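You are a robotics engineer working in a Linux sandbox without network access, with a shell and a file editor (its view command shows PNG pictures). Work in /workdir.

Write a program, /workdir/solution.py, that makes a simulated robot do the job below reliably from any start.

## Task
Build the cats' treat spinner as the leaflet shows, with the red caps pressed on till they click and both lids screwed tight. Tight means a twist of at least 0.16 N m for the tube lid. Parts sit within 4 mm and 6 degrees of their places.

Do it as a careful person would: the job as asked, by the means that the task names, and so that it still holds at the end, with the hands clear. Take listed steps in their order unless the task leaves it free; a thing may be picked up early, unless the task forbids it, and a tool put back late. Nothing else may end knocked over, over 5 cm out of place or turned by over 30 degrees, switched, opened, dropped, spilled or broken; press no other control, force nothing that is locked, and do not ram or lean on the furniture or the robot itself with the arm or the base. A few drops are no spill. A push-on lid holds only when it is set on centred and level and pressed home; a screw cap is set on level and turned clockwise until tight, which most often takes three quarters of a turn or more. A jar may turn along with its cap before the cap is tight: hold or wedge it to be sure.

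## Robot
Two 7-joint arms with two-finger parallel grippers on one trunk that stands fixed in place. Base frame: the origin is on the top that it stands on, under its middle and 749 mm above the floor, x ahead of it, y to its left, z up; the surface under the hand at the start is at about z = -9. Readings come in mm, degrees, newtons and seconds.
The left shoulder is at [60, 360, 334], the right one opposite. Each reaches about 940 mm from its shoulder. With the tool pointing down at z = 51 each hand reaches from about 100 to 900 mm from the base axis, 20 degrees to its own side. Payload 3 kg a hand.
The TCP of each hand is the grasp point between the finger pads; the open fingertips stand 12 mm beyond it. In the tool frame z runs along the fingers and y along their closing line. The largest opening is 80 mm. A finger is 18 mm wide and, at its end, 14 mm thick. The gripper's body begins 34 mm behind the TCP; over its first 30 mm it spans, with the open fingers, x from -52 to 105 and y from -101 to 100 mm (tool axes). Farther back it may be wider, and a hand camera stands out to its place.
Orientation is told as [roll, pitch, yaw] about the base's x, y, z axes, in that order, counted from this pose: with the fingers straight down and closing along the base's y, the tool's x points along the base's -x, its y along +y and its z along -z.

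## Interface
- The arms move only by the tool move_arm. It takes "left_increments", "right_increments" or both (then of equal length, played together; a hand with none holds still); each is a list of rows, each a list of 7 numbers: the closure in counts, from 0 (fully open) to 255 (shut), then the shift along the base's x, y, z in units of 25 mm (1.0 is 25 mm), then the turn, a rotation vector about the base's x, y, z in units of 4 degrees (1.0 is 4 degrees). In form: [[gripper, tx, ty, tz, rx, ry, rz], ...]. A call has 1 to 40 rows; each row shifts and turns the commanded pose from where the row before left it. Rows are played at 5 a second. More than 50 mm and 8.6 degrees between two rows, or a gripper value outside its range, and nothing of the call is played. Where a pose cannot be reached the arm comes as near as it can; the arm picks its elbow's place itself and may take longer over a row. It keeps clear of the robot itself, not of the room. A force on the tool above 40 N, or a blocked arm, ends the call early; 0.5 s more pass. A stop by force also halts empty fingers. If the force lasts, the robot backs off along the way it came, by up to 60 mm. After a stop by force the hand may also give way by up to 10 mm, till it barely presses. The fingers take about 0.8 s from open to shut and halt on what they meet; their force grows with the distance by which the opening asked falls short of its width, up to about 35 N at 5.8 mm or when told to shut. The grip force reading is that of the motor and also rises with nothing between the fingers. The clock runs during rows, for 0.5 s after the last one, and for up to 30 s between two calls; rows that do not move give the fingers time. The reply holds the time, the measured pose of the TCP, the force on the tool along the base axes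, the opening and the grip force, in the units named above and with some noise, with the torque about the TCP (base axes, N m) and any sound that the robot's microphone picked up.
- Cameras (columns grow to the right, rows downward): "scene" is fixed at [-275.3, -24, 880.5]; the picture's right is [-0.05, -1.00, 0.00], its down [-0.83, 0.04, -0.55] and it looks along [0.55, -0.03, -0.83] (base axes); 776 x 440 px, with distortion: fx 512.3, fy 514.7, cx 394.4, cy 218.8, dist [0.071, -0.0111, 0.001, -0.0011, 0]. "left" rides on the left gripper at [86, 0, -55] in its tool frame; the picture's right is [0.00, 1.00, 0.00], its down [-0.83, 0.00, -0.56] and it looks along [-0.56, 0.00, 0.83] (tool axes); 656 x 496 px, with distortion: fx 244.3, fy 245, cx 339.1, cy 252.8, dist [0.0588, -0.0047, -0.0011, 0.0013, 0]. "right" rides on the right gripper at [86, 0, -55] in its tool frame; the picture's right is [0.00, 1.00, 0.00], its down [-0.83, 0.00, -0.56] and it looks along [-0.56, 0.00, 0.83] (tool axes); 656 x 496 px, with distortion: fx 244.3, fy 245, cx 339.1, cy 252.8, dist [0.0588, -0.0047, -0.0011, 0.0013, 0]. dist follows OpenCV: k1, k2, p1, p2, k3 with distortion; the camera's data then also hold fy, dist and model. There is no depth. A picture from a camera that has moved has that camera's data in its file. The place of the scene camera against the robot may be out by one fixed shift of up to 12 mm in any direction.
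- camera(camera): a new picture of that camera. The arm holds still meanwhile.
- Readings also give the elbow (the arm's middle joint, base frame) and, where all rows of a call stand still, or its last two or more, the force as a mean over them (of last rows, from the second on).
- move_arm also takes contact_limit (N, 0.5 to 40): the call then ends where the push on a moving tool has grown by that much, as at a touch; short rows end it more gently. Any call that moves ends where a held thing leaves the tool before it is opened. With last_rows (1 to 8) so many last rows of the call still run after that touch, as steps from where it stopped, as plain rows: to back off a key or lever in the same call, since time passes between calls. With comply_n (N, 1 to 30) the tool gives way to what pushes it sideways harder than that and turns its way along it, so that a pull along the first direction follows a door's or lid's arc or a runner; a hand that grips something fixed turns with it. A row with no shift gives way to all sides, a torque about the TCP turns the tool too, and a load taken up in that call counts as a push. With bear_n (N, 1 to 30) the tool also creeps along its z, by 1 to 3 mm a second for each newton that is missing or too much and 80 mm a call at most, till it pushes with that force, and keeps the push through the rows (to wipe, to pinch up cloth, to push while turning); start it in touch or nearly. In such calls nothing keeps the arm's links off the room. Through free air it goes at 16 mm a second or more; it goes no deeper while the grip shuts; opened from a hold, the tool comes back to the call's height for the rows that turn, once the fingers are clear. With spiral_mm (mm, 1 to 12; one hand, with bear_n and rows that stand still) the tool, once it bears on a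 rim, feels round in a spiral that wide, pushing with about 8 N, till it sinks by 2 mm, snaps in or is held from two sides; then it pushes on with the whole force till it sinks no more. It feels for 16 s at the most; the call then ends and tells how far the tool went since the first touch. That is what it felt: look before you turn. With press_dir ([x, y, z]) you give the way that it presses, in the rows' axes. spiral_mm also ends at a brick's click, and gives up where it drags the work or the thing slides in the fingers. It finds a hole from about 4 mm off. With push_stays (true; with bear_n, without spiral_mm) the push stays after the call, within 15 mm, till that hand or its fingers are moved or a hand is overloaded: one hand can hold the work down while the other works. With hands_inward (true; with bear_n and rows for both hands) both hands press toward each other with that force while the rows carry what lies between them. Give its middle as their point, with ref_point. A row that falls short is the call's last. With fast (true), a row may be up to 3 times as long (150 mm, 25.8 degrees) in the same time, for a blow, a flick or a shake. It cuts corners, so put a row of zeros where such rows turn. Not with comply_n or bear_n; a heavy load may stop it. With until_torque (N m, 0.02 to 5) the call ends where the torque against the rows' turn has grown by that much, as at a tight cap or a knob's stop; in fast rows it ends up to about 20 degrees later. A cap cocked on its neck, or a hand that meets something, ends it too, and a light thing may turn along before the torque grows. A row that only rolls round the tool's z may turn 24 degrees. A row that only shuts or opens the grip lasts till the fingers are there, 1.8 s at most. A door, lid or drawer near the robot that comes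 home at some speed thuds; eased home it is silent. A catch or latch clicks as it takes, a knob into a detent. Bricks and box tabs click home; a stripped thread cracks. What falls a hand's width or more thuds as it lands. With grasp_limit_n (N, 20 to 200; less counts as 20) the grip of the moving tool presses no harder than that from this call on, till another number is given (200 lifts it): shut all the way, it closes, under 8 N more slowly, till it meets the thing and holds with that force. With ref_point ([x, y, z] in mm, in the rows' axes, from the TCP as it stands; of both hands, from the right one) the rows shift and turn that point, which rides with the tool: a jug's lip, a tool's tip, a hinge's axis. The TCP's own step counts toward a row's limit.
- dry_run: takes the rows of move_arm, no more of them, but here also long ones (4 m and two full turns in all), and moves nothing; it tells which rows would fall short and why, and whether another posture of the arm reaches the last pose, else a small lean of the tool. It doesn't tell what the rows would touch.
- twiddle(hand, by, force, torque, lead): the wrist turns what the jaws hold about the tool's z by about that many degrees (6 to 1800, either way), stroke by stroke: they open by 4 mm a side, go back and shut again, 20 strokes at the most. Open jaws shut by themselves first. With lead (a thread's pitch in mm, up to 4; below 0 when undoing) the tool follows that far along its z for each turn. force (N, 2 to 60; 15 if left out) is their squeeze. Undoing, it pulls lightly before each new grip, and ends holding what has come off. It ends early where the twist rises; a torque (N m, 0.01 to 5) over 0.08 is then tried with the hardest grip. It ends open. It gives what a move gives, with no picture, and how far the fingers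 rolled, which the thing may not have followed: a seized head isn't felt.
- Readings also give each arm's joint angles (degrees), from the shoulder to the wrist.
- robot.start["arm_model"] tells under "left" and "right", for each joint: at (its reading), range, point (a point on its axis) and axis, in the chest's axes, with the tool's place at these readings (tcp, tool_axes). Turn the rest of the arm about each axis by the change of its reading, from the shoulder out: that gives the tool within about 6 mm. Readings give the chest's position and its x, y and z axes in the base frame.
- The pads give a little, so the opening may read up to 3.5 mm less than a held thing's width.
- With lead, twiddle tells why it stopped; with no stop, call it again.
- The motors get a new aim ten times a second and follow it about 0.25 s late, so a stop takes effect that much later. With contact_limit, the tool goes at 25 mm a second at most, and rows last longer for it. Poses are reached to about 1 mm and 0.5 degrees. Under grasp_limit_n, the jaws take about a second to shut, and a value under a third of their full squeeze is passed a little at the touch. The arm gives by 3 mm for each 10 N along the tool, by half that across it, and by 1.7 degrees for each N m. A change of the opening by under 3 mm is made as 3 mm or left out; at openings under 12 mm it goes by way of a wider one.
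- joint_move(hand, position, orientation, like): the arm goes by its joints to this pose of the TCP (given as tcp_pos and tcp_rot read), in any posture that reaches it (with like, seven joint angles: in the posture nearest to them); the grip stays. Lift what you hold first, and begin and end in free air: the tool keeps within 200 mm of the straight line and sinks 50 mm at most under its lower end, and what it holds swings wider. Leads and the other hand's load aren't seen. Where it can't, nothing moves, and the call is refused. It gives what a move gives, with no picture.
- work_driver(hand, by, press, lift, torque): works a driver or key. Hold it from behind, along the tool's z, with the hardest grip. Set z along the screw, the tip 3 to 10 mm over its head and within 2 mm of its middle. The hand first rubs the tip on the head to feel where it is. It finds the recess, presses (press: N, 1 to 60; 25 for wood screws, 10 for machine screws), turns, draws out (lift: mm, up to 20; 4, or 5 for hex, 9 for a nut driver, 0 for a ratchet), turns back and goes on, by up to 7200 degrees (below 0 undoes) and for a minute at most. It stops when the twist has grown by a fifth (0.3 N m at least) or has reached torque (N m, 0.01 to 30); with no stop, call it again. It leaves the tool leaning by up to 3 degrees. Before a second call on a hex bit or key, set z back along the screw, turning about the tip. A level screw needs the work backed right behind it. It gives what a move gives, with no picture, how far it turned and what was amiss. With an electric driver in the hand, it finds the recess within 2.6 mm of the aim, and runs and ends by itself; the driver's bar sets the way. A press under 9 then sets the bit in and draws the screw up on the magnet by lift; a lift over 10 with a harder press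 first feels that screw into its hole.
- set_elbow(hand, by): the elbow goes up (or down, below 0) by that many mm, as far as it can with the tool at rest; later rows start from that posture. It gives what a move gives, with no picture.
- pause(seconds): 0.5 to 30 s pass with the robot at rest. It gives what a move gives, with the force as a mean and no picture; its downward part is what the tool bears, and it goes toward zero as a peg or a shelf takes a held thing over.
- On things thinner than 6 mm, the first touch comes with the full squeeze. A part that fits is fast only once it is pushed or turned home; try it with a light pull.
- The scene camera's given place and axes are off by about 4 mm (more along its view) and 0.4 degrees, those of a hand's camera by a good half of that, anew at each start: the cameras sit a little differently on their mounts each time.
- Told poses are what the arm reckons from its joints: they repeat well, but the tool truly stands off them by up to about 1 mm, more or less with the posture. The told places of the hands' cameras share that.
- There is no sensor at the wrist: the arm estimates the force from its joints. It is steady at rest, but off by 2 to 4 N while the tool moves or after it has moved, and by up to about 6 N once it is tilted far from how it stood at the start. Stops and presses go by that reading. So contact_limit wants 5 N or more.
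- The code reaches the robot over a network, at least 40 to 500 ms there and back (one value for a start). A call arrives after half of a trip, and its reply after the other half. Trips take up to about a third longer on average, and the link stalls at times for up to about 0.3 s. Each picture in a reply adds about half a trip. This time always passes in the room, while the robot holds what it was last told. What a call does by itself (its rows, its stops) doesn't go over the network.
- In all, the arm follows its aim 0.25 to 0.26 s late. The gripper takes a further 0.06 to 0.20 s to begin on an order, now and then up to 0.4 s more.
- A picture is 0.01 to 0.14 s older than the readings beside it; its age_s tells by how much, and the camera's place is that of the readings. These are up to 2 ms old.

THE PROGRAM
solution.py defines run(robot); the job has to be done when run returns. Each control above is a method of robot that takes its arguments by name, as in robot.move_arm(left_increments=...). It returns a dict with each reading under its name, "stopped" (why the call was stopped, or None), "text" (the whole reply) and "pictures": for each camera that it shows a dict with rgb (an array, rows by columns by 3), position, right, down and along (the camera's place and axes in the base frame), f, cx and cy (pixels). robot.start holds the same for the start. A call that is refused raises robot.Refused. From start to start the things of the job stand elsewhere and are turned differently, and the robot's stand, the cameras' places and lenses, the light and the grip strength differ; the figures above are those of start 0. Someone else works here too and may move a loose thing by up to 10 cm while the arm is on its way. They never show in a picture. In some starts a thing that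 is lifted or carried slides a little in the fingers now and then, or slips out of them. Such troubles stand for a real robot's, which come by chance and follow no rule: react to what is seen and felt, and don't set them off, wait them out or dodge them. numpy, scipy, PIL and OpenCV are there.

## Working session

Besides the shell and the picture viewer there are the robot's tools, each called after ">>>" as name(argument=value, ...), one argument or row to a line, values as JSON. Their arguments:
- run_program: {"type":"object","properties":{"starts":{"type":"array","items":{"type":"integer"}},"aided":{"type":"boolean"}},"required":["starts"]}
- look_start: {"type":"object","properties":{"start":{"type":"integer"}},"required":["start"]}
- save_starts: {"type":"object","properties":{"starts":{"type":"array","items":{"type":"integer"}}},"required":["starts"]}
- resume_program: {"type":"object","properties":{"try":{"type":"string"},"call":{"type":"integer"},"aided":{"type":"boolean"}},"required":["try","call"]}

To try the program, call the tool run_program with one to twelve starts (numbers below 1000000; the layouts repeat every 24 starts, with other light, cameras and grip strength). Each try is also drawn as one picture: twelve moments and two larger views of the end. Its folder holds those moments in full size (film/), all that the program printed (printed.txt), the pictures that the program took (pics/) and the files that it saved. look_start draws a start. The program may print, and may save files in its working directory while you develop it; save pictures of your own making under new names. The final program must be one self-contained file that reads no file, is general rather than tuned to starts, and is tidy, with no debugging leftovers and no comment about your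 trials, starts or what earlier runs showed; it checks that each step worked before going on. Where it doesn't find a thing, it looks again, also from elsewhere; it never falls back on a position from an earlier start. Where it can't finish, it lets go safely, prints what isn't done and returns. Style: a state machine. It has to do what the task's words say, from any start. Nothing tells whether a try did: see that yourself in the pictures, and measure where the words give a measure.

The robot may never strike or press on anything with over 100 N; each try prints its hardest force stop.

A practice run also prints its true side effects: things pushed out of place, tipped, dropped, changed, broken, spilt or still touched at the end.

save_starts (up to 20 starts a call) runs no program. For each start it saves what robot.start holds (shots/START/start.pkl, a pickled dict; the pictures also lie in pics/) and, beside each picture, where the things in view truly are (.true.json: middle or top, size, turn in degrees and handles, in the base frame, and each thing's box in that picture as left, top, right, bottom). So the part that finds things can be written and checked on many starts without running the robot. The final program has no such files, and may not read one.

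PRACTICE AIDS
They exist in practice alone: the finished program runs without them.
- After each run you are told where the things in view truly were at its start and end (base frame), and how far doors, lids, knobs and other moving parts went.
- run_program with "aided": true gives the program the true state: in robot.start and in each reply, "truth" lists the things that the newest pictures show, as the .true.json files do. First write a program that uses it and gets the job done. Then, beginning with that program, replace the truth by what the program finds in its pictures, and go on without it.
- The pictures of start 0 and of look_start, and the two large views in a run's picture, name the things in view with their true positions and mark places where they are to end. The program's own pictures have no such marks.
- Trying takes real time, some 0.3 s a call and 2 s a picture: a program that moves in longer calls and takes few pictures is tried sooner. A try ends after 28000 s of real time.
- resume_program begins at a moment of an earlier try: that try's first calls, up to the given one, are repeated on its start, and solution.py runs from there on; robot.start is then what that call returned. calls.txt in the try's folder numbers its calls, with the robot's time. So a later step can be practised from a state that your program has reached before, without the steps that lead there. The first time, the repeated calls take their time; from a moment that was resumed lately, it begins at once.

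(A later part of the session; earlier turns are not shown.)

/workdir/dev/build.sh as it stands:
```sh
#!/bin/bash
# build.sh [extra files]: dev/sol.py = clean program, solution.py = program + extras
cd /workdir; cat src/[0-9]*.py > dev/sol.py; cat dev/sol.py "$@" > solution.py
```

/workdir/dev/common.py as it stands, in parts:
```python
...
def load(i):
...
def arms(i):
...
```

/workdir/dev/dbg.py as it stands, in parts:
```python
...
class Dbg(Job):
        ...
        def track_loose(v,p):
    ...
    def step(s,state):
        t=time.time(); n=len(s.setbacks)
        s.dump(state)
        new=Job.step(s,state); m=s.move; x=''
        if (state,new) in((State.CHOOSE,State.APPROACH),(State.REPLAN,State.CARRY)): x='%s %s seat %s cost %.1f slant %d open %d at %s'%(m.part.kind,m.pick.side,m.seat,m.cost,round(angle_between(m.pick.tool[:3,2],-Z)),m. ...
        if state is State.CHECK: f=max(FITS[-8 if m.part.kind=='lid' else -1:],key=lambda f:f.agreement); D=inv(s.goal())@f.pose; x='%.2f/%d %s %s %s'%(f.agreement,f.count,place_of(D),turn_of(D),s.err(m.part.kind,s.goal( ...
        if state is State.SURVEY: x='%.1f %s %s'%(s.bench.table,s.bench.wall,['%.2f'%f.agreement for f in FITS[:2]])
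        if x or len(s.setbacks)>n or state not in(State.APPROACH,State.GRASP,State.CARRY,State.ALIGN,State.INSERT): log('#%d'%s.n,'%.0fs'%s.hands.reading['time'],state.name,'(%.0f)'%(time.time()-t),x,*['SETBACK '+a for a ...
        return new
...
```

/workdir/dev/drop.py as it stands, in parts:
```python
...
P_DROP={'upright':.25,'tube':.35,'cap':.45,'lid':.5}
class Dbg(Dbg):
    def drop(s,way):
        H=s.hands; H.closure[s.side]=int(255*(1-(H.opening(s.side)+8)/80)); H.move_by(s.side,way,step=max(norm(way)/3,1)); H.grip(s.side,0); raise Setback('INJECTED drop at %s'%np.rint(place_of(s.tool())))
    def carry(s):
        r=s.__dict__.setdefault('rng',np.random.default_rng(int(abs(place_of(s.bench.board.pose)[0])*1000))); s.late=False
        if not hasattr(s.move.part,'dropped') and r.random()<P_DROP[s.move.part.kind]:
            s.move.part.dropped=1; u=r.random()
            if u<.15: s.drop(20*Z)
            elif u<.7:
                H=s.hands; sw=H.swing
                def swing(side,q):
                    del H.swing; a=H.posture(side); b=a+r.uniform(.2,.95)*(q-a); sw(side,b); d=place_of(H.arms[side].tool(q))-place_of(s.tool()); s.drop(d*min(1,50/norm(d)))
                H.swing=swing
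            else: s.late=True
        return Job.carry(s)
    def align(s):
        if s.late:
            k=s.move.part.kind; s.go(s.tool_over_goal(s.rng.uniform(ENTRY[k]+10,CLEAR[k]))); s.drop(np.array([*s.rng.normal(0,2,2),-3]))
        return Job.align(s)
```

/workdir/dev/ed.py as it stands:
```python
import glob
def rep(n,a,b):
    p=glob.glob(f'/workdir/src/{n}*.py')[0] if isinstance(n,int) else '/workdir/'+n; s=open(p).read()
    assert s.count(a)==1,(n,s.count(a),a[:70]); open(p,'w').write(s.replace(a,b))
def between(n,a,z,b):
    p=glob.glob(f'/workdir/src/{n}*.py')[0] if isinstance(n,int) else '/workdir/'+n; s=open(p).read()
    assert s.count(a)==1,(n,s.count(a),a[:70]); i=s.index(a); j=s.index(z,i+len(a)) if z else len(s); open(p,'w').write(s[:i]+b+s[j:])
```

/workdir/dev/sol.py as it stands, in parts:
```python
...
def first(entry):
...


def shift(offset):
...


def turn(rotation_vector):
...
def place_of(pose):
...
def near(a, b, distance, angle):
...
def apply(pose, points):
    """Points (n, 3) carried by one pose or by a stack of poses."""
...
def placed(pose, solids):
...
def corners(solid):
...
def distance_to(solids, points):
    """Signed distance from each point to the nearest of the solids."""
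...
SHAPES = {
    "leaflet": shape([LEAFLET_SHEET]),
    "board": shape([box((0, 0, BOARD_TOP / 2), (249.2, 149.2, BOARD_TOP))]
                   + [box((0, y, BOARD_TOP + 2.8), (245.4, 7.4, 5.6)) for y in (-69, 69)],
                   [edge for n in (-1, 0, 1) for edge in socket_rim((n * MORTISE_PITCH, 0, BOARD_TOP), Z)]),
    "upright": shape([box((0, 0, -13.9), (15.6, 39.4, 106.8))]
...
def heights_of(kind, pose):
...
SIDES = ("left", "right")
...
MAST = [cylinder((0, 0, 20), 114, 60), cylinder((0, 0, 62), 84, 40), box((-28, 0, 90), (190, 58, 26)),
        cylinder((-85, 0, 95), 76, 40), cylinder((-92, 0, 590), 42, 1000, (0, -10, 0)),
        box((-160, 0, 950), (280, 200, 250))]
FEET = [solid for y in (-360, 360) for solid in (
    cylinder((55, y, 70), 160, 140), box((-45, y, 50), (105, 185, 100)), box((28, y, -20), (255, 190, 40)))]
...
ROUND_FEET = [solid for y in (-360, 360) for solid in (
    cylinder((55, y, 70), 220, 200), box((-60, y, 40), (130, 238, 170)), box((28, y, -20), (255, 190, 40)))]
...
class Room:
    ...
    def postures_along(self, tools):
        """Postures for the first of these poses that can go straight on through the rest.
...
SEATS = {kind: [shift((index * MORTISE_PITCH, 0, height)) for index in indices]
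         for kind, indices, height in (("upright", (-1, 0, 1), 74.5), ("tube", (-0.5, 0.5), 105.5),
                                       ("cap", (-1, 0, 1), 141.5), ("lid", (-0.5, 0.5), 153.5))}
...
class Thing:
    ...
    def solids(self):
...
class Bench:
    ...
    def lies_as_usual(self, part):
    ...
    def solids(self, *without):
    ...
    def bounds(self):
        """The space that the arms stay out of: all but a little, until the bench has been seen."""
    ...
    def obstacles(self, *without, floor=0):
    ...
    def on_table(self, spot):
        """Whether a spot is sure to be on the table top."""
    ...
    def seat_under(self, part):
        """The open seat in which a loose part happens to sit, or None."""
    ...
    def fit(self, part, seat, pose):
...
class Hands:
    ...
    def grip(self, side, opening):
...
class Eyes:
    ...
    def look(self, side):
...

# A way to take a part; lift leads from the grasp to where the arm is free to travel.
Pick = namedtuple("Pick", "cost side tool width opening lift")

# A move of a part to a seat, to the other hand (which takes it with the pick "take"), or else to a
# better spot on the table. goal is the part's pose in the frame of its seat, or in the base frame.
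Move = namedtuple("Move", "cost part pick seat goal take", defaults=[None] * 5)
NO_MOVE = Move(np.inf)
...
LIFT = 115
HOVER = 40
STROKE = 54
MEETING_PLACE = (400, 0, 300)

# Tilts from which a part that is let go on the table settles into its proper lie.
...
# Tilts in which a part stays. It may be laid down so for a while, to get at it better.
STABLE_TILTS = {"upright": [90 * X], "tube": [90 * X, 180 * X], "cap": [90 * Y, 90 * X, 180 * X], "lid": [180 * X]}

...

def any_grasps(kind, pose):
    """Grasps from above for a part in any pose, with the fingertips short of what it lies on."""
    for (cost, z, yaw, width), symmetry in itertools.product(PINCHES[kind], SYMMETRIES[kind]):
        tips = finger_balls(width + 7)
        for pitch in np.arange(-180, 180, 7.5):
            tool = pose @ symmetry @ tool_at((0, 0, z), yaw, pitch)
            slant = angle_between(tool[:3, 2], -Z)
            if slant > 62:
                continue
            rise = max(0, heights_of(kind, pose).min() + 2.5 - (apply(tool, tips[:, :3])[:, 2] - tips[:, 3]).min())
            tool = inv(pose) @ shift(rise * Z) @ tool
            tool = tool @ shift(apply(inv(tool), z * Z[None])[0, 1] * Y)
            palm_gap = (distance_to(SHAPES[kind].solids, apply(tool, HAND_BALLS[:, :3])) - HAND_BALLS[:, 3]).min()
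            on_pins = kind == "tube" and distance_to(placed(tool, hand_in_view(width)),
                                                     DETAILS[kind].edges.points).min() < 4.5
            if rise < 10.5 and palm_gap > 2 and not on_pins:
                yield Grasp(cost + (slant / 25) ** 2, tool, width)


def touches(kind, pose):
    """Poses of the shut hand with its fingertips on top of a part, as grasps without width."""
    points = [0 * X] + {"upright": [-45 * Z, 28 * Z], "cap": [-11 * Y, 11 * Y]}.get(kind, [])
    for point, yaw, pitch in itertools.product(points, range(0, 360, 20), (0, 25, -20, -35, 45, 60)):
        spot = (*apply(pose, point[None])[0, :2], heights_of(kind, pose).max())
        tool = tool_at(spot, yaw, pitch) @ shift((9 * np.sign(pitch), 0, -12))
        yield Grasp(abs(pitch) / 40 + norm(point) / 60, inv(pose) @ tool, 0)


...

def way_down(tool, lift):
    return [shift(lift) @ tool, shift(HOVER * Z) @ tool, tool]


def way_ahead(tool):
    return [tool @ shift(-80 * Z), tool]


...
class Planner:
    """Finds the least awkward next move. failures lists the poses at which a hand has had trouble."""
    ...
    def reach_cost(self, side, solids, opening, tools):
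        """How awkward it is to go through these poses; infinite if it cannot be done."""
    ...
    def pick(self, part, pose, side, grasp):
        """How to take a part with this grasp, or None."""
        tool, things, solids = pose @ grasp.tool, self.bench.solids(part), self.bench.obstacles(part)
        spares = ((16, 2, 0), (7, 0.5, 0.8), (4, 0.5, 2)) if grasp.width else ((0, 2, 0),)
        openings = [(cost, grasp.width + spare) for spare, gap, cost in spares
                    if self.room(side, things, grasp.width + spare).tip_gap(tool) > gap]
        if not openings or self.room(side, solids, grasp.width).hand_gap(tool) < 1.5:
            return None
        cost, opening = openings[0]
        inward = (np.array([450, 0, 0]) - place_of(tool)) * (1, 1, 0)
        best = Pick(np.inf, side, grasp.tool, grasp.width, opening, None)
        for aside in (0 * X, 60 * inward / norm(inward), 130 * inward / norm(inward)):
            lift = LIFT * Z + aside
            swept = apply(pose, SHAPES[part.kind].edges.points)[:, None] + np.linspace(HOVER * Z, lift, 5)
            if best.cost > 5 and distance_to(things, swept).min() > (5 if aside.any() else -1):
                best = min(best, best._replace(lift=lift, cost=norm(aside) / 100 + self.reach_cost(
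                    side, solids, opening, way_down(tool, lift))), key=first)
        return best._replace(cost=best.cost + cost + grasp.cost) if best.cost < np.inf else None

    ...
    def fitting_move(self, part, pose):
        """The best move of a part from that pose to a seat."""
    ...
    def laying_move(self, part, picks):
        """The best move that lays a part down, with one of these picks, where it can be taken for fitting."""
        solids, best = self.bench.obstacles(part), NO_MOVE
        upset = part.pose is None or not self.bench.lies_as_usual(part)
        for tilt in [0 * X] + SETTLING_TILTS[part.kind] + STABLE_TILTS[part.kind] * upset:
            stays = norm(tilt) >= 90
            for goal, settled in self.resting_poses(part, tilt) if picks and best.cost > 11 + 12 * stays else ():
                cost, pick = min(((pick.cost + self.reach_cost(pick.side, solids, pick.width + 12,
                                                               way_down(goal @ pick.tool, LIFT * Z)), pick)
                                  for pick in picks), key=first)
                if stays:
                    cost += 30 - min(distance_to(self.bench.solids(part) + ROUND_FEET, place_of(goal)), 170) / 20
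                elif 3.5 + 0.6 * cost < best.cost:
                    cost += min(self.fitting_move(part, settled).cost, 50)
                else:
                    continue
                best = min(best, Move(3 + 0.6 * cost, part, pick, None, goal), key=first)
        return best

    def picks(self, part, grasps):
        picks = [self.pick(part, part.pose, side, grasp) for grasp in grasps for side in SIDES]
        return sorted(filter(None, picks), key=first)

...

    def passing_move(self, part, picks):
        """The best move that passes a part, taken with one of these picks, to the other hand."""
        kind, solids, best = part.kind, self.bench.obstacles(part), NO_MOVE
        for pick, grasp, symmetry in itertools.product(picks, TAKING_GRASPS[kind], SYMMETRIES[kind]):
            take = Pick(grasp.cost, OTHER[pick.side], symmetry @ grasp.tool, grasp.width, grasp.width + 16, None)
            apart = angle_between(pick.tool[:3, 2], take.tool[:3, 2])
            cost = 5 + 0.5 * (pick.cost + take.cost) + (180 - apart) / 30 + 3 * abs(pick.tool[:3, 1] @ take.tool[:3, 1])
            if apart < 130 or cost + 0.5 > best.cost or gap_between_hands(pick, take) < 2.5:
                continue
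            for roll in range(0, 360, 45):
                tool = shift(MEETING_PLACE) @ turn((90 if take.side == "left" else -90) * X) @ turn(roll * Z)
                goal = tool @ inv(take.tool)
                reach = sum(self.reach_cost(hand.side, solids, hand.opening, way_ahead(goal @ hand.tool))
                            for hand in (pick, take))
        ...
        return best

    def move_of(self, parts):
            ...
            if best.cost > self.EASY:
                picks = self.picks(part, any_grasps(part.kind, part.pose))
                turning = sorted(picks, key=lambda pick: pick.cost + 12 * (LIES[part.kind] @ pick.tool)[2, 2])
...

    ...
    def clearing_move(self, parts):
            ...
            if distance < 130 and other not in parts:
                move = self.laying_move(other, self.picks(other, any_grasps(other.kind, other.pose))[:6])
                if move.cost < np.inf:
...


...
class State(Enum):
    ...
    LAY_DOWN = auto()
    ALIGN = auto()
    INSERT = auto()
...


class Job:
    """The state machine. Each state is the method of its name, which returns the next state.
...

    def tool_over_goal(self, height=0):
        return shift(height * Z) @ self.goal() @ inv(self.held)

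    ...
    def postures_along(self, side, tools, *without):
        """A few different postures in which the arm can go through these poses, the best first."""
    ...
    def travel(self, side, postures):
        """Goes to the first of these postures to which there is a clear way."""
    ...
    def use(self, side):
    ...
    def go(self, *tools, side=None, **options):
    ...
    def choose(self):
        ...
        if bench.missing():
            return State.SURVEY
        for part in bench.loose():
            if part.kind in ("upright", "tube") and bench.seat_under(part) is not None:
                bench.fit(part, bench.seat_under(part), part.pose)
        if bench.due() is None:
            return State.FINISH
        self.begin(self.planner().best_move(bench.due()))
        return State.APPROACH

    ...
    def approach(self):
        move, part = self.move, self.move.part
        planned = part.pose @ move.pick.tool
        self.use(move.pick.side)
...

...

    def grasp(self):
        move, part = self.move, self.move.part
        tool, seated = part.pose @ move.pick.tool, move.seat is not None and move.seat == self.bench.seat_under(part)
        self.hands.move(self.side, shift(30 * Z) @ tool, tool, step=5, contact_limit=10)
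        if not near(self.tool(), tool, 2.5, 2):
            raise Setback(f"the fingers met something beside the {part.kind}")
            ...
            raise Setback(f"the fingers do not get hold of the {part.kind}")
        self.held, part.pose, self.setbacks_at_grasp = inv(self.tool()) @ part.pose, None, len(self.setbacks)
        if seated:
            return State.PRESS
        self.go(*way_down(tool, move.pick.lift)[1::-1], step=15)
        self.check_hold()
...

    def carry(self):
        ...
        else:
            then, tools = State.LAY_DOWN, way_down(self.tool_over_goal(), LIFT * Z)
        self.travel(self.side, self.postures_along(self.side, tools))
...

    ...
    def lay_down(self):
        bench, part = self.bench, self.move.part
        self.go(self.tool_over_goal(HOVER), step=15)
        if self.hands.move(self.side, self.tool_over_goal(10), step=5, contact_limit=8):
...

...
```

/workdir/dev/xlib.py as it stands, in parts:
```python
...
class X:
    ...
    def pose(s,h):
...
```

```bash
cd /workdir/dev && cat > t.py <<'E'
from common import *
places=[(400,0,300),(330,0,340),(300,0,420),(400,-120,320),(330,120,320),(330,-120,340),(260,0,330)]
for i in range(24):
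    B=pickle.load(open(f'bench{i}.pkl','rb'))
    for k in SEATS:
        for s,p in enumerate([p for p in B.parts if p.kind==k]): B.fit(p,s,B.board.pose@SEATS[k][s])
    P=Planner(B,arms(i)); o=[]
    for pl in places:
        c={sd:[P.reach_cost(sd,B.obstacles(),60,way_ahead(shift(pl)@turn(r*Y)@turn((90 if sd=='left' else -90)*X))) for r in range(0,360,45)] for sd in SIDES}
        o.append(min(c['left'][a]+c['right'][(a+d)%8] for a in range(8) for d in (2,6)))
    print(i,np.round(o,1))
E
export OMP_NUM_THREADS=1; timeout 560 python t35.py 3 30 board > o1 2>&1 & python t.py; wait; cat o1
```

```text
0 [ 2.4  6.6 11.   1.2  inf  inf  inf]
1 [1.5 6.1 5.2 1.2 inf inf inf]
2 [1.5 6.6 9.1 1.2 inf inf inf]
3 [ 2.4  6.6 11.   1.2  inf  inf  inf]
4 [ 3.1  6.6 11.   1.2  inf  inf  inf]
5 [ 1.5  6.6 11.   1.2  inf  inf  inf]
6 [1.5 6.6 5.5 1.2 inf inf inf]
7 [1.5 6.6 7.3 1.2 inf inf inf]
8 [1.5 6.6 9.2 1.2 inf inf inf]
9 [1.5 6.1 5.2 1.2 inf inf inf]
10 [1.5 6.6 8.  1.2 inf inf inf]
11 [ 1.6  6.6 11.   1.2  inf  inf  inf]
12 [1.5 6.1 5.  1.2 inf inf inf]
13 [1.5 6.1 5.  1.2 inf inf inf]
14 [ 1.6  6.6 11.   1.2  inf  inf  inf]
15 [1.5 6.1 4.9 1.2 inf inf inf]
16 [1.5 6.1 4.9 1.2 inf inf inf]
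17 [1.5 6.1 5.2 1.2 inf inf inf]
18 [1.5 6.1 5.1 1.2 inf inf inf]
19 [ inf  6.6 11.2  1.3  inf  inf  inf]
20 [1.5 6.1 5.1 1.2 inf inf inf]
21 [1.5 6.1 5.2 1.2 inf inf inf]
22 [ 4.5  6.6 11.   1.2  inf  inf  inf]
23 [1.5 6.1 5.2 1.2 inf inf inf]
19 tube [180   0   0] [ 26. -36.] [ 387. -211.] tube left 11.0 slant 165 pass 44 (34s) | tube right 1.4 slant 0 seat 1
9 tube [180   0   0] [-110.    3.] [  68. -190.] NONE (3s)
0 lid [180   0   0] [-35. -18.] [ 229. -201.] NONE (2s)
1 tube [180   0   0] [103.  41.] [385. -65.] tube left 8.7 slant 172 pass 44 (7s) | tube right 0.5 slant 0 seat 1
3 upright [90  0  0] [15. 48.] [ 338. -177.] upright left 19.2 slant 75 lay [400. 140.  15.] tilt 90 (19s) | upright right 17.5 slant 89 lay [400. 140.  15.] tilt 90 (23s) | upright right 17.5 slant 89 lay [400. 140.  15.] tilt 90 (25s) | upright right 17.5 slant 89 lay [400. 140.  15.] tilt 90 (25s)
8 cap [180   0   0] [43.  7.] [312. -73.] NONE (1s)
18 upright [90  0  0] [-71. -50.] [ 344. -224.] upright left 19.4 slant 112 lay [300. 120.  15.] tilt 90 (26s) | upright right 17.3 slant 90 lay [300. 120.  15.] tilt 90 (24s) | upright right 17.3 slant 90 lay [300. 120.  15.] tilt 90 (26s) | upright right 17.3 slant 90 lay [300. 120.  15.] tilt 90 (26s)
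8 upright [90  0  0] [ 14. -29.] [358. -77.] upright right 20.2 slant 97 lay [340. 280.  12.] tilt 90 (13s) | upright right 17.8 slant 90 lay [340. 280.  12.] tilt 90 (21s) | upright right 17.8 slant 90 lay [340. 280.  12.] tilt 90 (22s) | upright right 17.8 slant 90 lay [340. 280.  12.] tilt 90 (22s)
14 cap [90  0  0] [ 18. -36.] [ 333. -151.] NONE (0s)
16 upright [0 0 0] [105. -10.] [568. 188.] upright left 4.3 slant 90 lay [260. -60.   2.] tilt 90 (14s) | upright left 1.5 slant 55 seat 2 (0s)
23 upright [90  0  0] [-35. -45.] [ 499. -199.] NONE (0s)
16 cap [0 0 0] [ 46. -26.] [586. 130.] NONE (1s)
9 tube [90  0  0] [150. -70.] [ 335. -149.] tube left 4.0 slant 82 lay [500. 160.  37.] tilt 0 (11s) | tube left 0.6 slant 0 seat 1 (0s)
1 cap [180   0   0] [-114.   35.] [ 471. -265.] cap right 8.9 slant 142 pass 46 (2s) | cap left 0.2 slant 0 seat 2
14 tube [0 0 0] [-113.   41.] [ 327. -302.] tube left 1.2 slant 0 seat 1 (0s)
1 lid [0 0 0] [-44. -34.] [ 509. -174.] NONE (2s)
11 upright [0 0 0] [105.  25.] [489.  45.] upright right 5.7 slant 97 lay [ 540. -380.    2.] tilt 90 (9s) | upright right 3.2 slant 45 seat 2 (0s)
4 lid [180   0   0] [-49. -40.] [ 443. -177.] NONE (2s)
12 tube [180   0   0] [ 38. -24.] [ 417. -155.] NONE (3s)
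23 lid [180   0   0] [34. 12.] [ 418. -163.] NONE (2s)
9 lid [180   0   0] [-44.  20.] [ 121. -147.] NONE (1s)
10 lid [180   0   0] [-46. -40.] [ 110. -160.] NONE (2s)
6 cap [90  0  0] [-4. 43.] [ 285. -169.] NONE (0s)
2 cap [180   0   0] [113. -19.] [296. -17.] cap right 13.1 slant 142 pass 22 (13s) | cap left 3.7 slant 0 lay [440. 100.   6.] tilt 0 | cap left 0.7 slant 0 seat 2 (0s)
12 cap [180   0   0] [-28.  -7.] [ 349. -160.] NONE (1s)
0 lid [180   0   0] [114. -13.] [337. -98.] lid left 8.5 slant 142 pass 49 (4s) | lid right 3.6 slant 0 seat 1
17 cap [90  0  0] [ 68. -41.] [441. -91.] NONE (0s)
1 cap [90  0  0] [-99.  -1.] [ 499. -238.] NONE (0s)
5 tube [0 0 0] [ 48. -11.] [ 398. -221.] tube left 4.7 slant 0 lay [440.  80.  38.] tilt 0 (15s) | tube left 0.6 slant 0 seat 1 (0s)
16 tube [90  0  0] [148.  23.] [534. 230.] tube left 4.2 slant 82 lay [340.  40.  42.] tilt 0 (9s) | tube right 0.6 slant 0 seat 1 (0s)
```

```bash
cd /workdir/dev && cat > e.py <<'E'
from ed import *
between(70,'# A way to take a part;','# A move of a part to a seat','''# How to take a part. way lists the tool's offsets as it comes in from where the arm is free to
# travel; slew is the turn by which the part comes square to the fingers as they close.
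Pick = namedtuple("Pick", "cost side tool width opening way slew", defaults=[None, np.eye(4)])

''')
rep(70,'MEETING_PLACE = (400, 0, 300)\n','STRAIGHT_DOWN = [LIFT * Z, HOVER * Z, 8 * Z]\nMEETING_PLACES = [(400, -100, 320), (390, 20, 300)]\n')
rep(70,'STABLE_TILTS = {"upright": [90 * X], "tube": [90 * X, 180 * X], ','STABLE_TILTS = {"upright": [90 * Y, 90 * X], "tube": [90 * X, 180 * X],\n                ')
between(70,'def way_down(','def way_ahead','''def way_down(tool, offsets=STRAIGHT_DOWN):
    return [shift(offset) @ tool for offset in offsets] + [tool]


def ways_to(tool):
    """Ways to a pose, with their costs: from above, from the table's middle, or aslant under something."""
    inward, back = ((np.array([450, 0, 0]) - place_of(tool)) * (1, 1, 0), tool[:3, 2] * (-1, -1, 0))
    for aside in (0, 60, 130):
        yield aside / 100, [LIFT * Z + aside * inward / norm(inward)] + STRAIGHT_DOWN[1:]
    if norm(back) > 0.3:
        yield 1, [offset + aside * back / norm(back) for offset, aside in zip(STRAIGHT_DOWN, (80, 45, 0))]


''')
between(70,'''        inward = (np.array([450, 0, 0]) - place_of(tool)) * (1, 1, 0)
        best''','        return best._replace(cost=best.cost + cost','''        best = Pick(np.inf, side, grasp.tool, grasp.width, opening)
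        points = apply(pose, SHAPES[part.kind].edges.points[::3])
        for way_cost, way in ways_to(tool):
            swept = points[:, None, None] + np.linspace(way[1:], way[:-1], 6)
            if best.cost > 5 and (not grasp.width or distance_to(things, swept).min() > -1):
                way_cost += self.reach_cost(side, solids, opening, way_down(tool, way))
                best = min(best, best._replace(cost=way_cost, way=way), key=first)
''')
rep(70,'way_down(goal @ pick.tool, LIFT * Z)','way_down(goal @ pick.tool)')
rep(70,'grasp.width + 16, None)','grasp.width + 16)')
rep(70,'''            for roll in range(0, 360, 45):
                tool = shift(MEETING_PLACE)''','''            for place, roll in itertools.product(MEETING_PLACES, range(0, 360, 45)):
                tool = shift(place)''')
between(70,'                if stays:\n','                best = min(best, Move(3','''                if 3.5 + 0.6 * cost >= best.cost:
                    continue
                if stays:
                    room = distance_to(self.bench.solids(part) + ROUND_FEET, place_of(goal))
                    cost += min(self.fitting_move(part, goal).cost + 8, 30 - min(room, 170) / 20)
                else:
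                    cost += min(self.fitting_move(part, settled).cost, 50)
''')
between(70,'    def picks(','    def passing_move','''    def picks(self, part, grasps_for=any_grasps):
        """All ways to take a part, the best first. A cap is taken askew where nothing else goes."""
        picks = []
        for angle in (0, 12, -12, 23, -23) if part.kind == "cap" else (0,):
            slew = turn(angle * part.pose[2, :3])
            for grasp, side in itertools.product(grasps_for(part.kind, part.pose @ slew), SIDES) if not picks else ():
                pick = self.pick(part, part.pose @ slew, side, grasp)
                if pick and (not angle or pick.opening > pick.width + 10):
                    picks.append(pick._replace(slew=slew))
        return sorted(picks, key=first)

    def drawing_move(self, part):
        """The best move that draws a part along, out of a spot where it is hard to grasp."""
        bench, best, heights = self.bench, NO_MOVE, heights_of(part.kind, part.pose)
        if np.ptp(heights) > 60:
            return best
        points = apply(part.pose, SHAPES[part.kind].edges.points[::3])
        near_by = [solid for solid in bench.solids(part) + bench.bounds() + MAST
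                   if corners(solid)[:, 2].max() > heights.min() + 2]
        gap = 1 if heights.min() > bench.table + 20 else min(distance_to(near_by + FEET, points).min() + 1, 6)
        slides = [reach * turn(bearing * Z)[:3, 0] for reach in (15, 25, 40, 80, 130) for bearing in range(0, 360, 15)]
        slides = [slide for slide in slides if bench.on_table(place_of(part.pose) + slide) and distance_to(
            near_by + FEET, points[:, None] + np.linspace(8 * slide / norm(slide), slide, 12)).min() > gap]

        def room_after(slide):
            return (min(distance_to(near_by + ROUND_FEET, points + slide).min(), 45)
                    + min(distance_to(near_by, points + slide + 50 * Z).mean(), 50)
                    + min(distance_to(MAST + ROUND_FEET, points + slide).max(), 160))

        slides = sorted((slide for slide in slides if room_after(slide) > room_after(0) + 3 + 2 * gap), key=room_after)
        for pick in self.picks(part, touches)[:5] if slides else ():
            for slide in slides[-8:]:
                goal = shift(slide) @ part.pose
                tools = [part.pose @ pick.tool] + way_down(goal @ pick.tool, pick.way)[::-1]
                cost = pick.cost + self.reach_cost(pick.side, bench.obstacles(part), 0, tools)
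                best = min(best, Move(8.6 + 0.4 * cost - room_after(slide) / 80, part, pick, None, goal), key=first)
        return best

''')
rep(70,'self.picks(part, any_grasps(part.kind, part.pose))','self.picks(part)')
rep(70,'self.picks(other, any_grasps(other.kind, other.pose))','self.picks(other)')
rep(70,'''    points = [0 * X] + {"upright": [-45 * Z, 28 * Z], "cap": [-11 * Y, 11 * Y]}.get(kind, [])
    for point, yaw, pitch in itertools.product(points, range(0, 360, 20), (0, 25, -20, -35, 45, 60)):
        spot = (*apply(pose, point[None])[0, :2], heights_of(kind, pose).max())
''','''    for point, yaw, pitch in itertools.product(TOUCH_POINTS[kind], range(0, 360, 20), (0, 25, -20, -35, -45, 45, 60)):
        above = apply(pose, point[None]) + np.outer(np.arange(0, 40, 0.5), Z)
        spot = above[np.argmax(distance_to(placed(pose, SHAPES[kind].solids), above) > 0)]
''')
rep(70,'''

def any_grasps''','''
# Points in a part over which the fingertips can bear on it.
TOUCH_POINTS = {"upright": [0 * Z, -45 * Z, 28 * Z], "tube": [-10 * Z, -35 * Z, 28 * Z], "cap": [0 * Y, -12 * Y, 12 * Y],
                "lid": [17 * turn(angle * Z)[:3, 0] for angle in range(0, 360, 60)]}


def any_grasps''')
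between(80,'        planned = part.pose @ move.pick.tool','    def grasp(self)','''        planned = way_down(self.tool_at_part(), move.pick.way)
        self.use(move.pick.side)
        self.hands.grip(self.side, move.pick.opening)
        self.travel(self.side, self.postures_along(self.side, planned, part))
        for closer in (False, True):
            if closer:
                self.go(shift(move.pick.way[1]) @ self.tool_at_part(), step=15)
            self.bench.track_loose(self.eyes.look(self.side), part)
            if part.pose is None or not near(self.tool_at_part(), planned[-1], 8, 8):
                self.go(planned[0])
                return State.CHOOSE
        return State.GRASP if move.pick.width else State.DRAW

    def draw(self):
        move, part, tool = self.move, self.move.part, self.tool_at_part()
        self.go(shift(8 * Z) @ tool, step=5, contact_limit=10)
        self.hands.move(self.side, shift(-15 * Z) @ tool, step=1.5, contact_limit=6)
        self.go(shift((place_of(move.goal) - place_of(part.pose)) * (1, 1, 0)) @ self.tool(),
                step=5, bear_n=6, press_dir=[0, 0, -1])
        part.pose = move.goal
        self.go(*way_down(shift((tool[2, 3] - self.tool()[2, 3]) * Z) @ self.tool(), move.pick.way)[-2::-1], step=15)
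        return State.LOCATE

''')
rep(80,'''        tool, seated = part.pose @ move.pick.tool, move.seat is not None and move.seat == self.bench.seat_under(part)
        self.hands.move(self.side, shift(30 * Z) @ tool, tool, step=5, contact_limit=10)
        if not near(self.tool(), tool, 2.5, 2):''','''        tools = way_down(self.tool_at_part(), move.pick.way)
        seated = move.seat is not None and move.seat == self.bench.seat_under(part)
        self.hands.move(self.side, *tools[1:], step=5, contact_limit=10)
        if not near(self.tool(), tools[-1], 2.5, 2):''')
rep(80,'''        self.held, part.pose, self.setbacks_at_grasp = inv(self.tool()) @ part.pose, None, len(self.setbacks)
''','''        self.held, part.pose = inv(self.tool()) @ part.pose @ move.pick.slew, None
        self.setbacks_at_grasp = len(self.setbacks)
''')
rep(80,'self.go(*way_down(tool, move.pick.lift)[1::-1], step=15)','self.go(*tools[-2::-1], step=15)')
rep(80,'way_down(self.tool_over_goal(), LIFT * Z)','way_down(self.tool_over_goal())')
rep(80,'    def tool_over_goal(','''    def tool_at_part(self):
        return self.move.part.pose @ self.move.pick.slew @ self.move.pick.tool

    def tool_over_goal(''')
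rep(80,'    ALIGN = auto()','    LOCATE = auto()\n    ALIGN = auto()')
rep(80,'''        bench, part = self.bench, self.move.part
        self.go(self.tool_over_goal(HOVER)''','''        self.go(self.tool_over_goal(HOVER)''')
rep(80,'''            return State.SURVEY
        if not bench.lies_as_usual(part):''','''            return State.SURVEY
        return State.LOCATE

    def locate(self):
        """Sees where a part has come to rest, unless it was left in its proper lie."""
        bench, part = self.bench, self.move.part
        if not bench.lies_as_usual(part):''')
rep('dev/dbg.py',"State.ALIGN,State.INSERT)","State.ALIGN,State.INSERT,State.LOCATE,State.RECOVER,State.SEARCH)")
E
python e.py; ./build.sh dev/dbg.py dev/drop.py
export OMP_NUM_THREADS=1; timeout 560 python t35.py 3 30 board > o1 2>&1 &  timeout 560 python t35.py 4 24 board cap lid; wait; cat o1
```

```text
17 lid [0 0 0] [-28.  36.] [ 378. -197.] NONE (2s)
16 lid [180   0   0] [39. -2.] [562. 121.] NONE (3s)
2 lid [0 0 0] [-113.  -26.] [ 436. -194.] lid right 7.3 slant 30 lay [440. 100.   6.] tilt 0 (5s) | lid left 0.6 slant 0 seat 1 (0s)
15 cap [ 0 90  0] [49. 10.] [ 222. -188.] NONE (4s)
8 lid [180   0   0] [47. 40.] [282. -86.] NONE (2s)
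23 cap [90  0  0] [-35.  50.] [ 414. -241.] cap left 7.0 slant 100 drag [ 454. -311.   41.] tilt 90 (5s) | cap right 5.4 slant 52 lay [460. 100.   7.] tilt 20 (11s) | cap left 0.5 slant 0 seat 2 (0s)
6 cap [90  0  0] [112.  12.] [246. -54.] cap right 6.1 slant 55 drag [218. -26.  42.] tilt 89 (9s) | cap right 5.4 slant 52 lay [440.  60.   8.] tilt 20 (12s) | cap left 0.6 slant 0 seat 2 (0s)
19 lid [0 0 0] [48. 39.] [ 374. -134.] lid right 8.9 slant 45 lay [340.  40.   9.] tilt 25 (8s) | lid left 0.8 slant 0 seat 1 (0s)
8 lid [180   0   0] [114. -10.] [288.  -3.] lid right 8.6 slant 142 pass 49 (3s) | lid left 0.2 slant 0 seat 1
6 cap [180   0   0] [-114.  -48.] [ 422. -210.] cap left 12.4 slant 150 pass 22 (19s) | cap right 3.5 slant 0 lay [440.  60.   0.] tilt 0 | cap left 0.6 slant 0 seat 2 (0s)
5 cap [90  0  0] [-24. -50.] [ 346. -283.] cap right 7.7 slant 52 lay [460. 140.   6.] tilt 20 (13s) | cap left 0.6 slant 0 seat 2 (0s)
21 lid [180   0   0] [27. 41.] [ 285. -101.] lid right 9.3 slant 142 pass 49 (3s) | lid left 0.1 slant 0 seat 1
18 lid [0 0 0] [-42. -31.] [ 309. -223.] NONE (2s)
22 cap [ 0 90  0] [103. -32.] [ 363. -193.] cap right 6.3 slant 51 drag [ 432. -153.   39.] tilt 90 (6s) | cap right 4.6 slant 74 lay [240. -20.  13.] tilt 29 (13s) | cap left 1.0 slant 0 seat 2 (0s)
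7 lid [0 0 0] [-36.  25.] [ 222. -199.] lid right 8.2 slant 59 drag [ 222. -184.   32.] tilt 0 (4s) | lid left 7.4 slant 37 lay [400.  40.  15.] tilt 25 (10s) | lid left 0.5 slant 0 seat 1 (0s)
4 cap [90  0  0] [-62. -36.] [ 448. -189.] cap right 7.2 slant 52 drag [ 505. -246.   44.] tilt 89 (4s) | cap right 5.4 slant 67 lay [240.   0.   9.] tilt 20 (11s) | cap left 1.4 slant 0 seat 2 (0s)
19 lid [0 0 0] [ 40. -36.] [ 400. -204.] NONE (2s)
16 cap [0 0 0] [40. -8.] [568. 123.] NONE (5s)
18 cap [0 0 0] [-76.  38.] [ 297. -300.] NONE (2s)
23 cap [180   0   0] [ 14. -36.] [ 470. -159.] cap right 7.4 slant 135 drag [ 480. -170.   26.] tilt 179 (11s) | cap right 13.6 slant 142 pass 22 (13s) | cap left 3.3 slant 0 lay [560.  40.  -1.] tilt 0 | cap left 0.3 slant 0 seat 2 (0s)
21 cap [ 0 90  0] [-110.  -37.] [ 148. -179.] NONE (8s)
11 cap [ 0 90  0] [62. 42.] [444.  31.] cap right 14.7 slant 150 pass 22 (10s) | cap left 3.9 slant 0 lay [440. 180.   3.] tilt 0 | cap right 0.6 slant 0 seat 2 (0s)
10 cap [90  0  0] [79. 35.] [174. -29.] NONE (5s)
11 lid [180   0   0] [38. -4.] [455. -20.] NONE (3s)
19 tube [180   0   0] [ 26. -36.] [ 387. -211.] tube left 9.3 slant 165 pass 44 (7s) | tube right 1.4 slant 0 seat 1
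9 tube [180   0   0] [-110.    3.] [  68. -190.] NONE (3s)
0 lid [180   0   0] [-35. -18.] [ 229. -201.] lid right 9.1 slant 119 drag [ 239. -211.   26.] tilt 179 (3s) | NONE (2s)
1 tube [180   0   0] [103.  41.] [385. -65.] tube left 8.7 slant 172 pass 44 (8s) | tube right 0.5 slant 0 seat 1
3 upright [90  0  0] [15. 48.] [ 338. -177.] upright left 11.7 slant 67 lay [220.  80.  63.] tilt 0 (23s) | upright right 2.1 slant 45 seat 2 (0s)
8 cap [180   0   0] [43.  7.] [312. -73.] NONE (5s)
18 upright [90  0  0] [-71. -50.] [ 344. -224.] upright right 19.2 slant 119 lay [300. 120.  63.] tilt 180 (23s) | upright right 6.2 slant 172 lay [500. 140.  26.] tilt 110 (17s) | upright left 3.8 slant 45 seat 2 (0s)
8 upright [90  0  0] [ 14. -29.] [358. -77.] upright left 19.5 slant 119 lay [340. 280.  60.] tilt 180 (12s) | upright right 6.3 slant 142 lay [280. 180.  23.] tilt 110 (15s) | upright right 2.0 slant 55 seat 2 (0s)
14 cap [90  0  0] [ 18. -36.] [ 333. -151.] cap right 6.9 slant 66 drag [ 398. -263.   42.] tilt 90 (3s) | cap right 10.1 slant 135 pass 46 (1s) | cap left 0.3 slant 0 seat 2
16 upright [0 0 0] [105. -10.] [568. 188.] upright left 4.3 slant 90 lay [260. -60.   2.] tilt 90 (13s) | upright left 1.5 slant 55 seat 2 (0s)
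23 upright [90  0  0] [-35. -45.] [ 499. -199.] upright right 6.4 slant 80 drag [434. -87.  38.] tilt 89 (5s) | upright left 9.0 slant 82 lay [260.  20.  58.] tilt 0 (23s) | upright left 1.0 slant 45 seat 2 (0s)
16 cap [0 0 0] [ 46. -26.] [586. 130.] NONE (5s)
9 tube [90  0  0] [150. -70.] [ 335. -149.] tube left 4.0 slant 82 lay [500. 160.  37.] tilt 0 (11s) | tube left 0.6 slant 0 seat 1 (0s)
1 cap [180   0   0] [-114.   35.] [ 471. -265.] cap right 8.8 slant 142 pass 46 (1s) | cap left 0.2 slant 0 seat 2
14 tube [0 0 0] [-113.   41.] [ 327. -302.] tube left 1.2 slant 0 seat 1 (0s)
1 lid [0 0 0] [-44. -34.] [ 509. -174.] NONE (2s)
11 upright [0 0 0] [105.  25.] [489.  45.] upright right 5.7 slant 97 lay [ 540. -380.    2.] tilt 90 (9s) | upright right 3.2 slant 45 seat 2 (0s)
4 lid [180   0   0] [-49. -40.] [ 443. -177.] NONE (2s)
12 tube [180   0   0] [ 38. -24.] [ 417. -155.] NONE (3s)
23 lid [180   0   0] [34. 12.] [ 418. -163.] NONE (3s)
9 lid [180   0   0] [-44.  20.] [ 121. -147.] NONE (3s)
10 lid [180   0   0] [-46. -40.] [ 110. -160.] NONE (3s)
6 cap [90  0  0] [-4. 43.] [ 285. -169.] cap left 7.4 slant 73 drag [220. -56.  42.] tilt 90 (3s) | cap right 8.9 slant 135 pass 46 (2s) | cap left 0.3 slant 0 seat 2
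2 cap [180   0   0] [113. -19.] [296. -17.] cap right 13.0 slant 142 pass 22 (13s) | cap left 3.7 slant 0 lay [440. 100.   6.] tilt 0 | cap left 0.7 slant 0 seat 2 (0s)
12 cap [180   0   0] [-28.  -7.] [ 349. -160.] NONE (5s)
0 lid [180   0   0] [114. -13.] [337. -98.] lid right 8.3 slant 142 pass 49 (3s) | lid left 0.2 slant 0 seat 1
17 cap [90  0  0] [ 68. -41.] [441. -91.] cap right 6.1 slant 100 drag [407.  35.  47.] tilt 89 (5s) | cap left 4.4 slant 75 lay [460. 100.  19.] tilt 45 (11s) | cap left 0.5 slant 0 seat 2 (0s)
1 cap [90  0  0] [-99.  -1.] [ 499. -238.] cap right 6.1 slant 32 drag [ 519. -315.   47.] tilt 89 (3s) | cap right 4.8 slant 67 lay [340.  80.  12.] tilt 20 (10s) | cap right 0.6 slant 0 seat 2 (0s)
5 tube [0 0 0] [ 48. -11.] [ 398. -221.] tube left 4.7 slant 0 lay [440.  80.  38.] tilt 0 (13s) | tube left 0.6 slant 0 seat 1 (0s)
16 tube [90  0  0] [148.  23.] [534. 230.] tube left 4.2 slant 82 lay [340.  40.  42.] tilt 0 (9s) | tube right 0.6 slant 0 seat 1 (0s)
```

```bash
cd /workdir/dev && cat > e.py <<'E'
from ed import *
rep(70,'''        gap = 1 if heights.min() > bench.table + 20 else min(distance_to(near_by + FEET, points).min() + 1, 6)
        slides = [reach * turn(bearing * Z)[:3, 0] for reach in (15, 25, 40, 80, 130) for bearing in range(0, 360, 15)]
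''','''        gap, reaches = min(distance_to(near_by + FEET, points).min() + 1, 6), (40, 80, 130)
        if heights.min() > bench.table + 20 or (part.kind != "tube" and np.ptp(heights) > 30):
            gap, reaches = 1, (15, 25, 35)
        slides = [reach * turn(bearing * Z)[:3, 0] for reach in reaches for bearing in range(0, 360, 15)]
''')
rep('dev/drop.py',"P_DROP=","""class Dbg(Dbg):
    def exhausted(s): return Job.exhausted(s) or (len(s.setbacks)>1 and s.setbacks[-1]==s.setbacks[-2] and ('no way to move' in s.setbacks[-1] or 'not found' in s.setbacks[-1]))
P_DROP=""")
E
python e.py; ./build.sh dev/dbg.py dev/drop.py
```

```text
(no output)
```

>>> run_program(
  starts=[2,3,5],
  aided=true,
)

```text
start 2: the program ran to its end; ended at 1626 s after 767 calls; force stops 0; side effects: none; picture: runs/029_start2/film.png
truly, at the start (base frame, mm): spinner board middle [348.0, -117.0, 14.0], turned -53.0 degrees; slotted upright middle [138.0, 203.0, 5.0], turned 22.0 degrees; slotted upright middle [218.0, 144.0, 5.0], turned 33.0 degrees; slotted upright middle [147.0, -3.0, 5.0], turned 38.0 degrees; treat tube middle [399.0, -346.0, 45.0], turned 62.0 degrees; treat tube middle [447.0, -426.0, 45.0], turned 6.0 degrees; end cap middle [315.0, 135.0, 6.0], turned 108.0 degrees; end cap middle [444.0, -51.0, 6.0], turned 42.0 degrees; end cap middle [276.0, 283.0, 6.0], turned -106.0 degrees; tube lid middle [266.0, -305.0, 5.0], turned 121.0 degrees; tube lid middle [503.0, -290.0, 5.0], turned -132.0 degrees; leaflet middle [744.0, -209.0, 130.0], turned -54.0 degrees
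truly, at the end (base frame, mm): 
Not done: 2 of the 2 lids screwed tight.
The last setback: a move ended early: stopped in row 9 (right hand): the held thing left the tool; the commanded pose is now the measured one.

start 3: the program ran to its end; ended at 608 s after 318 calls; force stops 0; side effects: none; picture: runs/029_start3/film.png
truly, at the start (base frame, mm): spinner board middle [386.0, -156.0, 12.0], turned -49.0 degrees; slotted upright middle [102.0, 108.0, 3.0], turned 50.0 degrees; slotted upright middle [149.0, 60.0, 3.0], turned 44.0 degrees; slotted upright middle [176.0, -74.0, 3.0], turned 33.0 degrees; treat tube middle [353.0, -350.0, 43.0], turned 162.0 degrees; treat tube middle [703.0, -384.0, 43.0], turned 165.0 degrees; end cap middle [320.0, 8.0, 4.0], turned 149.0 degrees; end cap middle [242.0, 196.0, 4.0], turned -89.0 degrees; end cap middle [216.0, -156.0, 4.0], turned -75.0 degrees; tube lid middle [237.0, -273.0, 4.0], turned -132.0 degrees; tube lid middle [652.0, -468.0, 4.0], turned 60.0 degrees; leaflet middle [733.0, -167.0, 128.0], turned -45.0 degrees
truly, at the end (base frame, mm): spinner board middle [387.0, -154.0, 12.0], turned -48.0 degrees; slotted upright middle [387.0, -155.0, 70.0], turned 132.0 degrees; slotted upright middle [335.0, -96.0, 70.0], turned 132.0 degrees; slotted upright middle [439.0, -213.0, 70.0], turned 132.0 degrees; treat tube middle [353.0, -350.0, 43.0], turned 162.0 degrees; treat tube middle [703.0, -384.0, 43.0], turned 165.0 degrees; end cap middle [320.0, 8.0, 4.0], turned 149.0 degrees; end cap middle [242.0, 196.0, 4.0], turned -89.0 degrees; end cap middle [216.0, -156.0, 4.0], turned -75.0 degrees; tube lid middle [237.0, -273.0, 4.0], turned -132.0 degrees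; tube lid middle [652.0, -468.0, 4.0], turned 60.0 degrees
Not done: 1 of the 3 uprights set in the board.
Not done: 2 of the 2 tubes hung in the slots.
Not done: 3 of the 3 caps clicked on.
Not done: 2 of the 2 lids screwed tight.
The last setback: there is no way to move the next upright.

start 5: the program ran to its end; ended at 933 s after 479 calls; force stops 0; side effects: none; picture: runs/029_start5/film.png
truly, at the start (base frame, mm): spinner board middle [349.0, -229.0, 7.0], turned 22.0 degrees; slotted upright middle [128.0, 154.0, -2.0], turned 14.0 degrees; slotted upright middle [188.0, 87.0, -2.0], turned 35.0 degrees; slotted upright middle [151.0, -56.0, -2.0], turned 56.0 degrees; treat tube middle [597.0, -324.0, 38.0], turned -162.0 degrees; treat tube middle [520.0, -419.0, 38.0], turned -84.0 degrees; end cap middle [518.0, 98.0, -1.0], turned 14.0 degrees; end cap middle [353.0, 63.0, -1.0], turned 33.0 degrees; end cap middle [344.0, 207.0, -1.0], turned -9.0 degrees; tube lid middle [304.0, -69.0, -1.0], turned -156.0 degrees; tube lid middle [451.0, -499.0, -1.0], turned -147.0 degrees; leaflet middle [702.0, -153.0, 123.0], turned -53.0 degrees
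truly, at the end (base frame, mm): spinner board middle [349.0, -229.0, 7.0], turned 21.0 degrees; slotted upright middle [421.0, -201.0, 65.0], turned -159.0 degrees; slotted upright middle [276.0, -258.0, 65.0], turned -158.0 degrees; slotted upright middle [349.0, -229.0, 65.0], turned -159.0 degrees; treat tube middle [385.0, -215.0, 96.0], turned -158.0 degrees; treat tube middle [312.0, -244.0, 96.0], turned 21.0 degrees; end cap middle [349.0, -229.0, 132.0], turned -158.0 degrees; end cap middle [276.0, -258.0, 132.0], turned 22.0 degrees; end cap middle [421.0, -201.0, 132.0], turned -159.0 degrees; tube lid middle [312.0, -244.0, 140.0], turned -39.0 degrees; tube lid middle [385.0, -215.0, 140.0], turned 111.0 degrees
```

```bash
cd /workdir/dev && ./S 029
```

```text
== 029_start2: 8 checks, #764 1626s FINISH (3)  Not done: 2 of the 2 lids screwed tight.
The last setback: a move ended early: stopped in row 9 (right hand): the held thing left the tool; the commanded pose is now the measured one.
 #67 mv [176.7 19.2 104. ] F [2. -1.9 -3.7] o 0.0 h 25.5 ['the held thing left the tool; the commanded pose is now the measured one']
#67 113s GRASP (5) SETBACK a move ended early: the held thing left the tool; the commanded pose is now the measured one
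 #95 REFUSED left [159 62 142] [-46 50 101 166 -68 54 27] [-39 31 101 149 -73 20 -10] it found no way there; nothing moved
 #104 REFUSED left [116 -13 142] [15 -18 73 159 35 31 87] [29 -21 50 166 32 32 64] it found no way there; nothing moved
 #107 REFUSED left [112 -68 183] [28 -15 62 159 20 15 94] [31 -10 54 160 19 28 98] it found no way there; nothing moved
 #114 NOTE fallen upright spot [159. 12. 17.] 6 views ([165.3, 14.3, 4.3]), 90, [216., 67., 8.])) err[-0.7 -0.7 -0.7] tilt90 ['0.88/1152']
 #129 mv [187.4 221.3 117.5] F [1.9 -1.2 -2.5] o 0.0 h 39.6 ['the held thing left the tool; the commanded pose is now the measured one']
#129 219s GRASP (5) SETBACK a move ended early: the held thing left the tool; the commanded pose is now the measured one
 #169 NOTE fallen upright spot [181. 212. 18.] 3 views ([165.9, 214.3, 4.3]), 90, [376., -54., 8.])) err[-0.1 -0.7 -0.7] tilt90 ['0.86/558']
 #320 mv [443.5 -51.5 127.6] F [0.7 0.7 0.3] o 33.8 h -16.9 ['the held thing left the tool; the commanded pose is now the measured one']
#320 526s GRASP (6) SETBACK a move ended early: the held thing left the tool; the commanded pose is now the measured one
 #369 NOTE fallen cap spot [440. -27. 16.] 6 views ([441.3, -25. , 5.5]), 0, [18., -131., 8.])) err[0.3 0. -0.5] tilt0 ['0.91/511']
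#473 756s CARRY (3) SETBACK INJECTED drop at [308. -240. 190.]
 #518 NOTE fallen lid spot [296. -269. 19.] 6 views ([294.4, -270.5, 5.3]), 180, [-91., 134., 8.])) ['0.75/762']
 #531 mv [502.6 -290. 104.6] F [-0.4 0. -1.8] o 25.2 h -52.5 ['the held thing left the tool; the commanded pose is now the measured one']
#531 857s GRASP (5) SETBACK a move ended early: the held thing left the tool; the commanded pose is now the measured one
 #576 NOTE fallen lid spot [493. -255. 18.] 6 views ([497.6, -256.3, 5.3]), 180, [-201., -38., 8.])) ['0.76/778']
FINAL fitted 8 setbacks 5 moves 60
== 029_start3: 2 checks, #318 607s FINISH (2)  Not done: 3 of the 3 caps clicked on.
Not done: 2 of the 2 lids screwed tight.
The last setback: there is no way to move the next upright.
#123 212s ALIGN (3) SETBACK INJECTED drop at [445. -221. 165.]
 #169 NOTE fallen upright spot [439. -217. 43.] 6 views False ['0.49/974']
 #192 NOTE fallen upright spot [660. -202. 93.] 6 views False
 #193 NOTE fallen upright spot [60. 560. 21.] 0 views False ['0.00/0']
 #220 NOTE fallen upright spot [444. -220. 35.] 6 views False ['0.44/998']
#220 402s SEARCH (208) SETBACK a upright is not found
 #267 NOTE fallen upright spot [440. -217. 42.] 6 views False ['0.38/958']
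 #267 NOTE fallen upright spot [132. 568. 18.] 0 views False ['0.00/0']
 #267 NOTE fallen upright spot [149. 522. 33.] 0 views False ['0.00/0']
 #290 NOTE fallen upright spot [444. -220. 35.] 6 views ([438.8, -212.7, 78.5]), 0, [-78., -3., 84.])) err[-0.2 0.3 8.5] tilt0 ['0.51/1015']
#290 548s CHOOSE (1) SETBACK there is no way to move the next upright
#315 597s CHOOSE (1) SETBACK there is no way to move the next upright
FINAL fitted 2 setbacks 4 moves 4
FINAL truth u 1.0/0/0 u 0.2/0/0 u 1.1/0/0 t 186.7/0/30 t 357.5/0/33 c 169.5/0/17 c 334.0/0/-41 c 188.1/0/-27 l 238.6/0/0 l 397.4/0/0
== 029_start5: 10 checks, #478 933s FINISH (2)  
#235 384s CARRY (2) SETBACK INJECTED drop at [344. 206. 140.]
 #267 REFUSED left [312 188 175] [-17 -11 91 166 -71 73 19] [68 -27 -61 170 -46 33 -39] it found no way there; nothing moved
 #281 NOTE fallen cap spot [348. 203. 11.] 6 views ([349.8, 206.4, -1.6]), 0, [161., 403., 8.])) err[-0.2 0.4 -0.6] tilt0 ['0.88/515']
FINAL fitted 10 setbacks 1 moves 21
FINAL truth u 0.8/0/0 u 1.1/0/1 u 0.0/0/0 t 0.4/0/1 t 1.2/1/0 c 0.0/0/1 c 1.1/0/1 c 0.8/0/0 l 1.4/1/0 l 0.9/0/0
```

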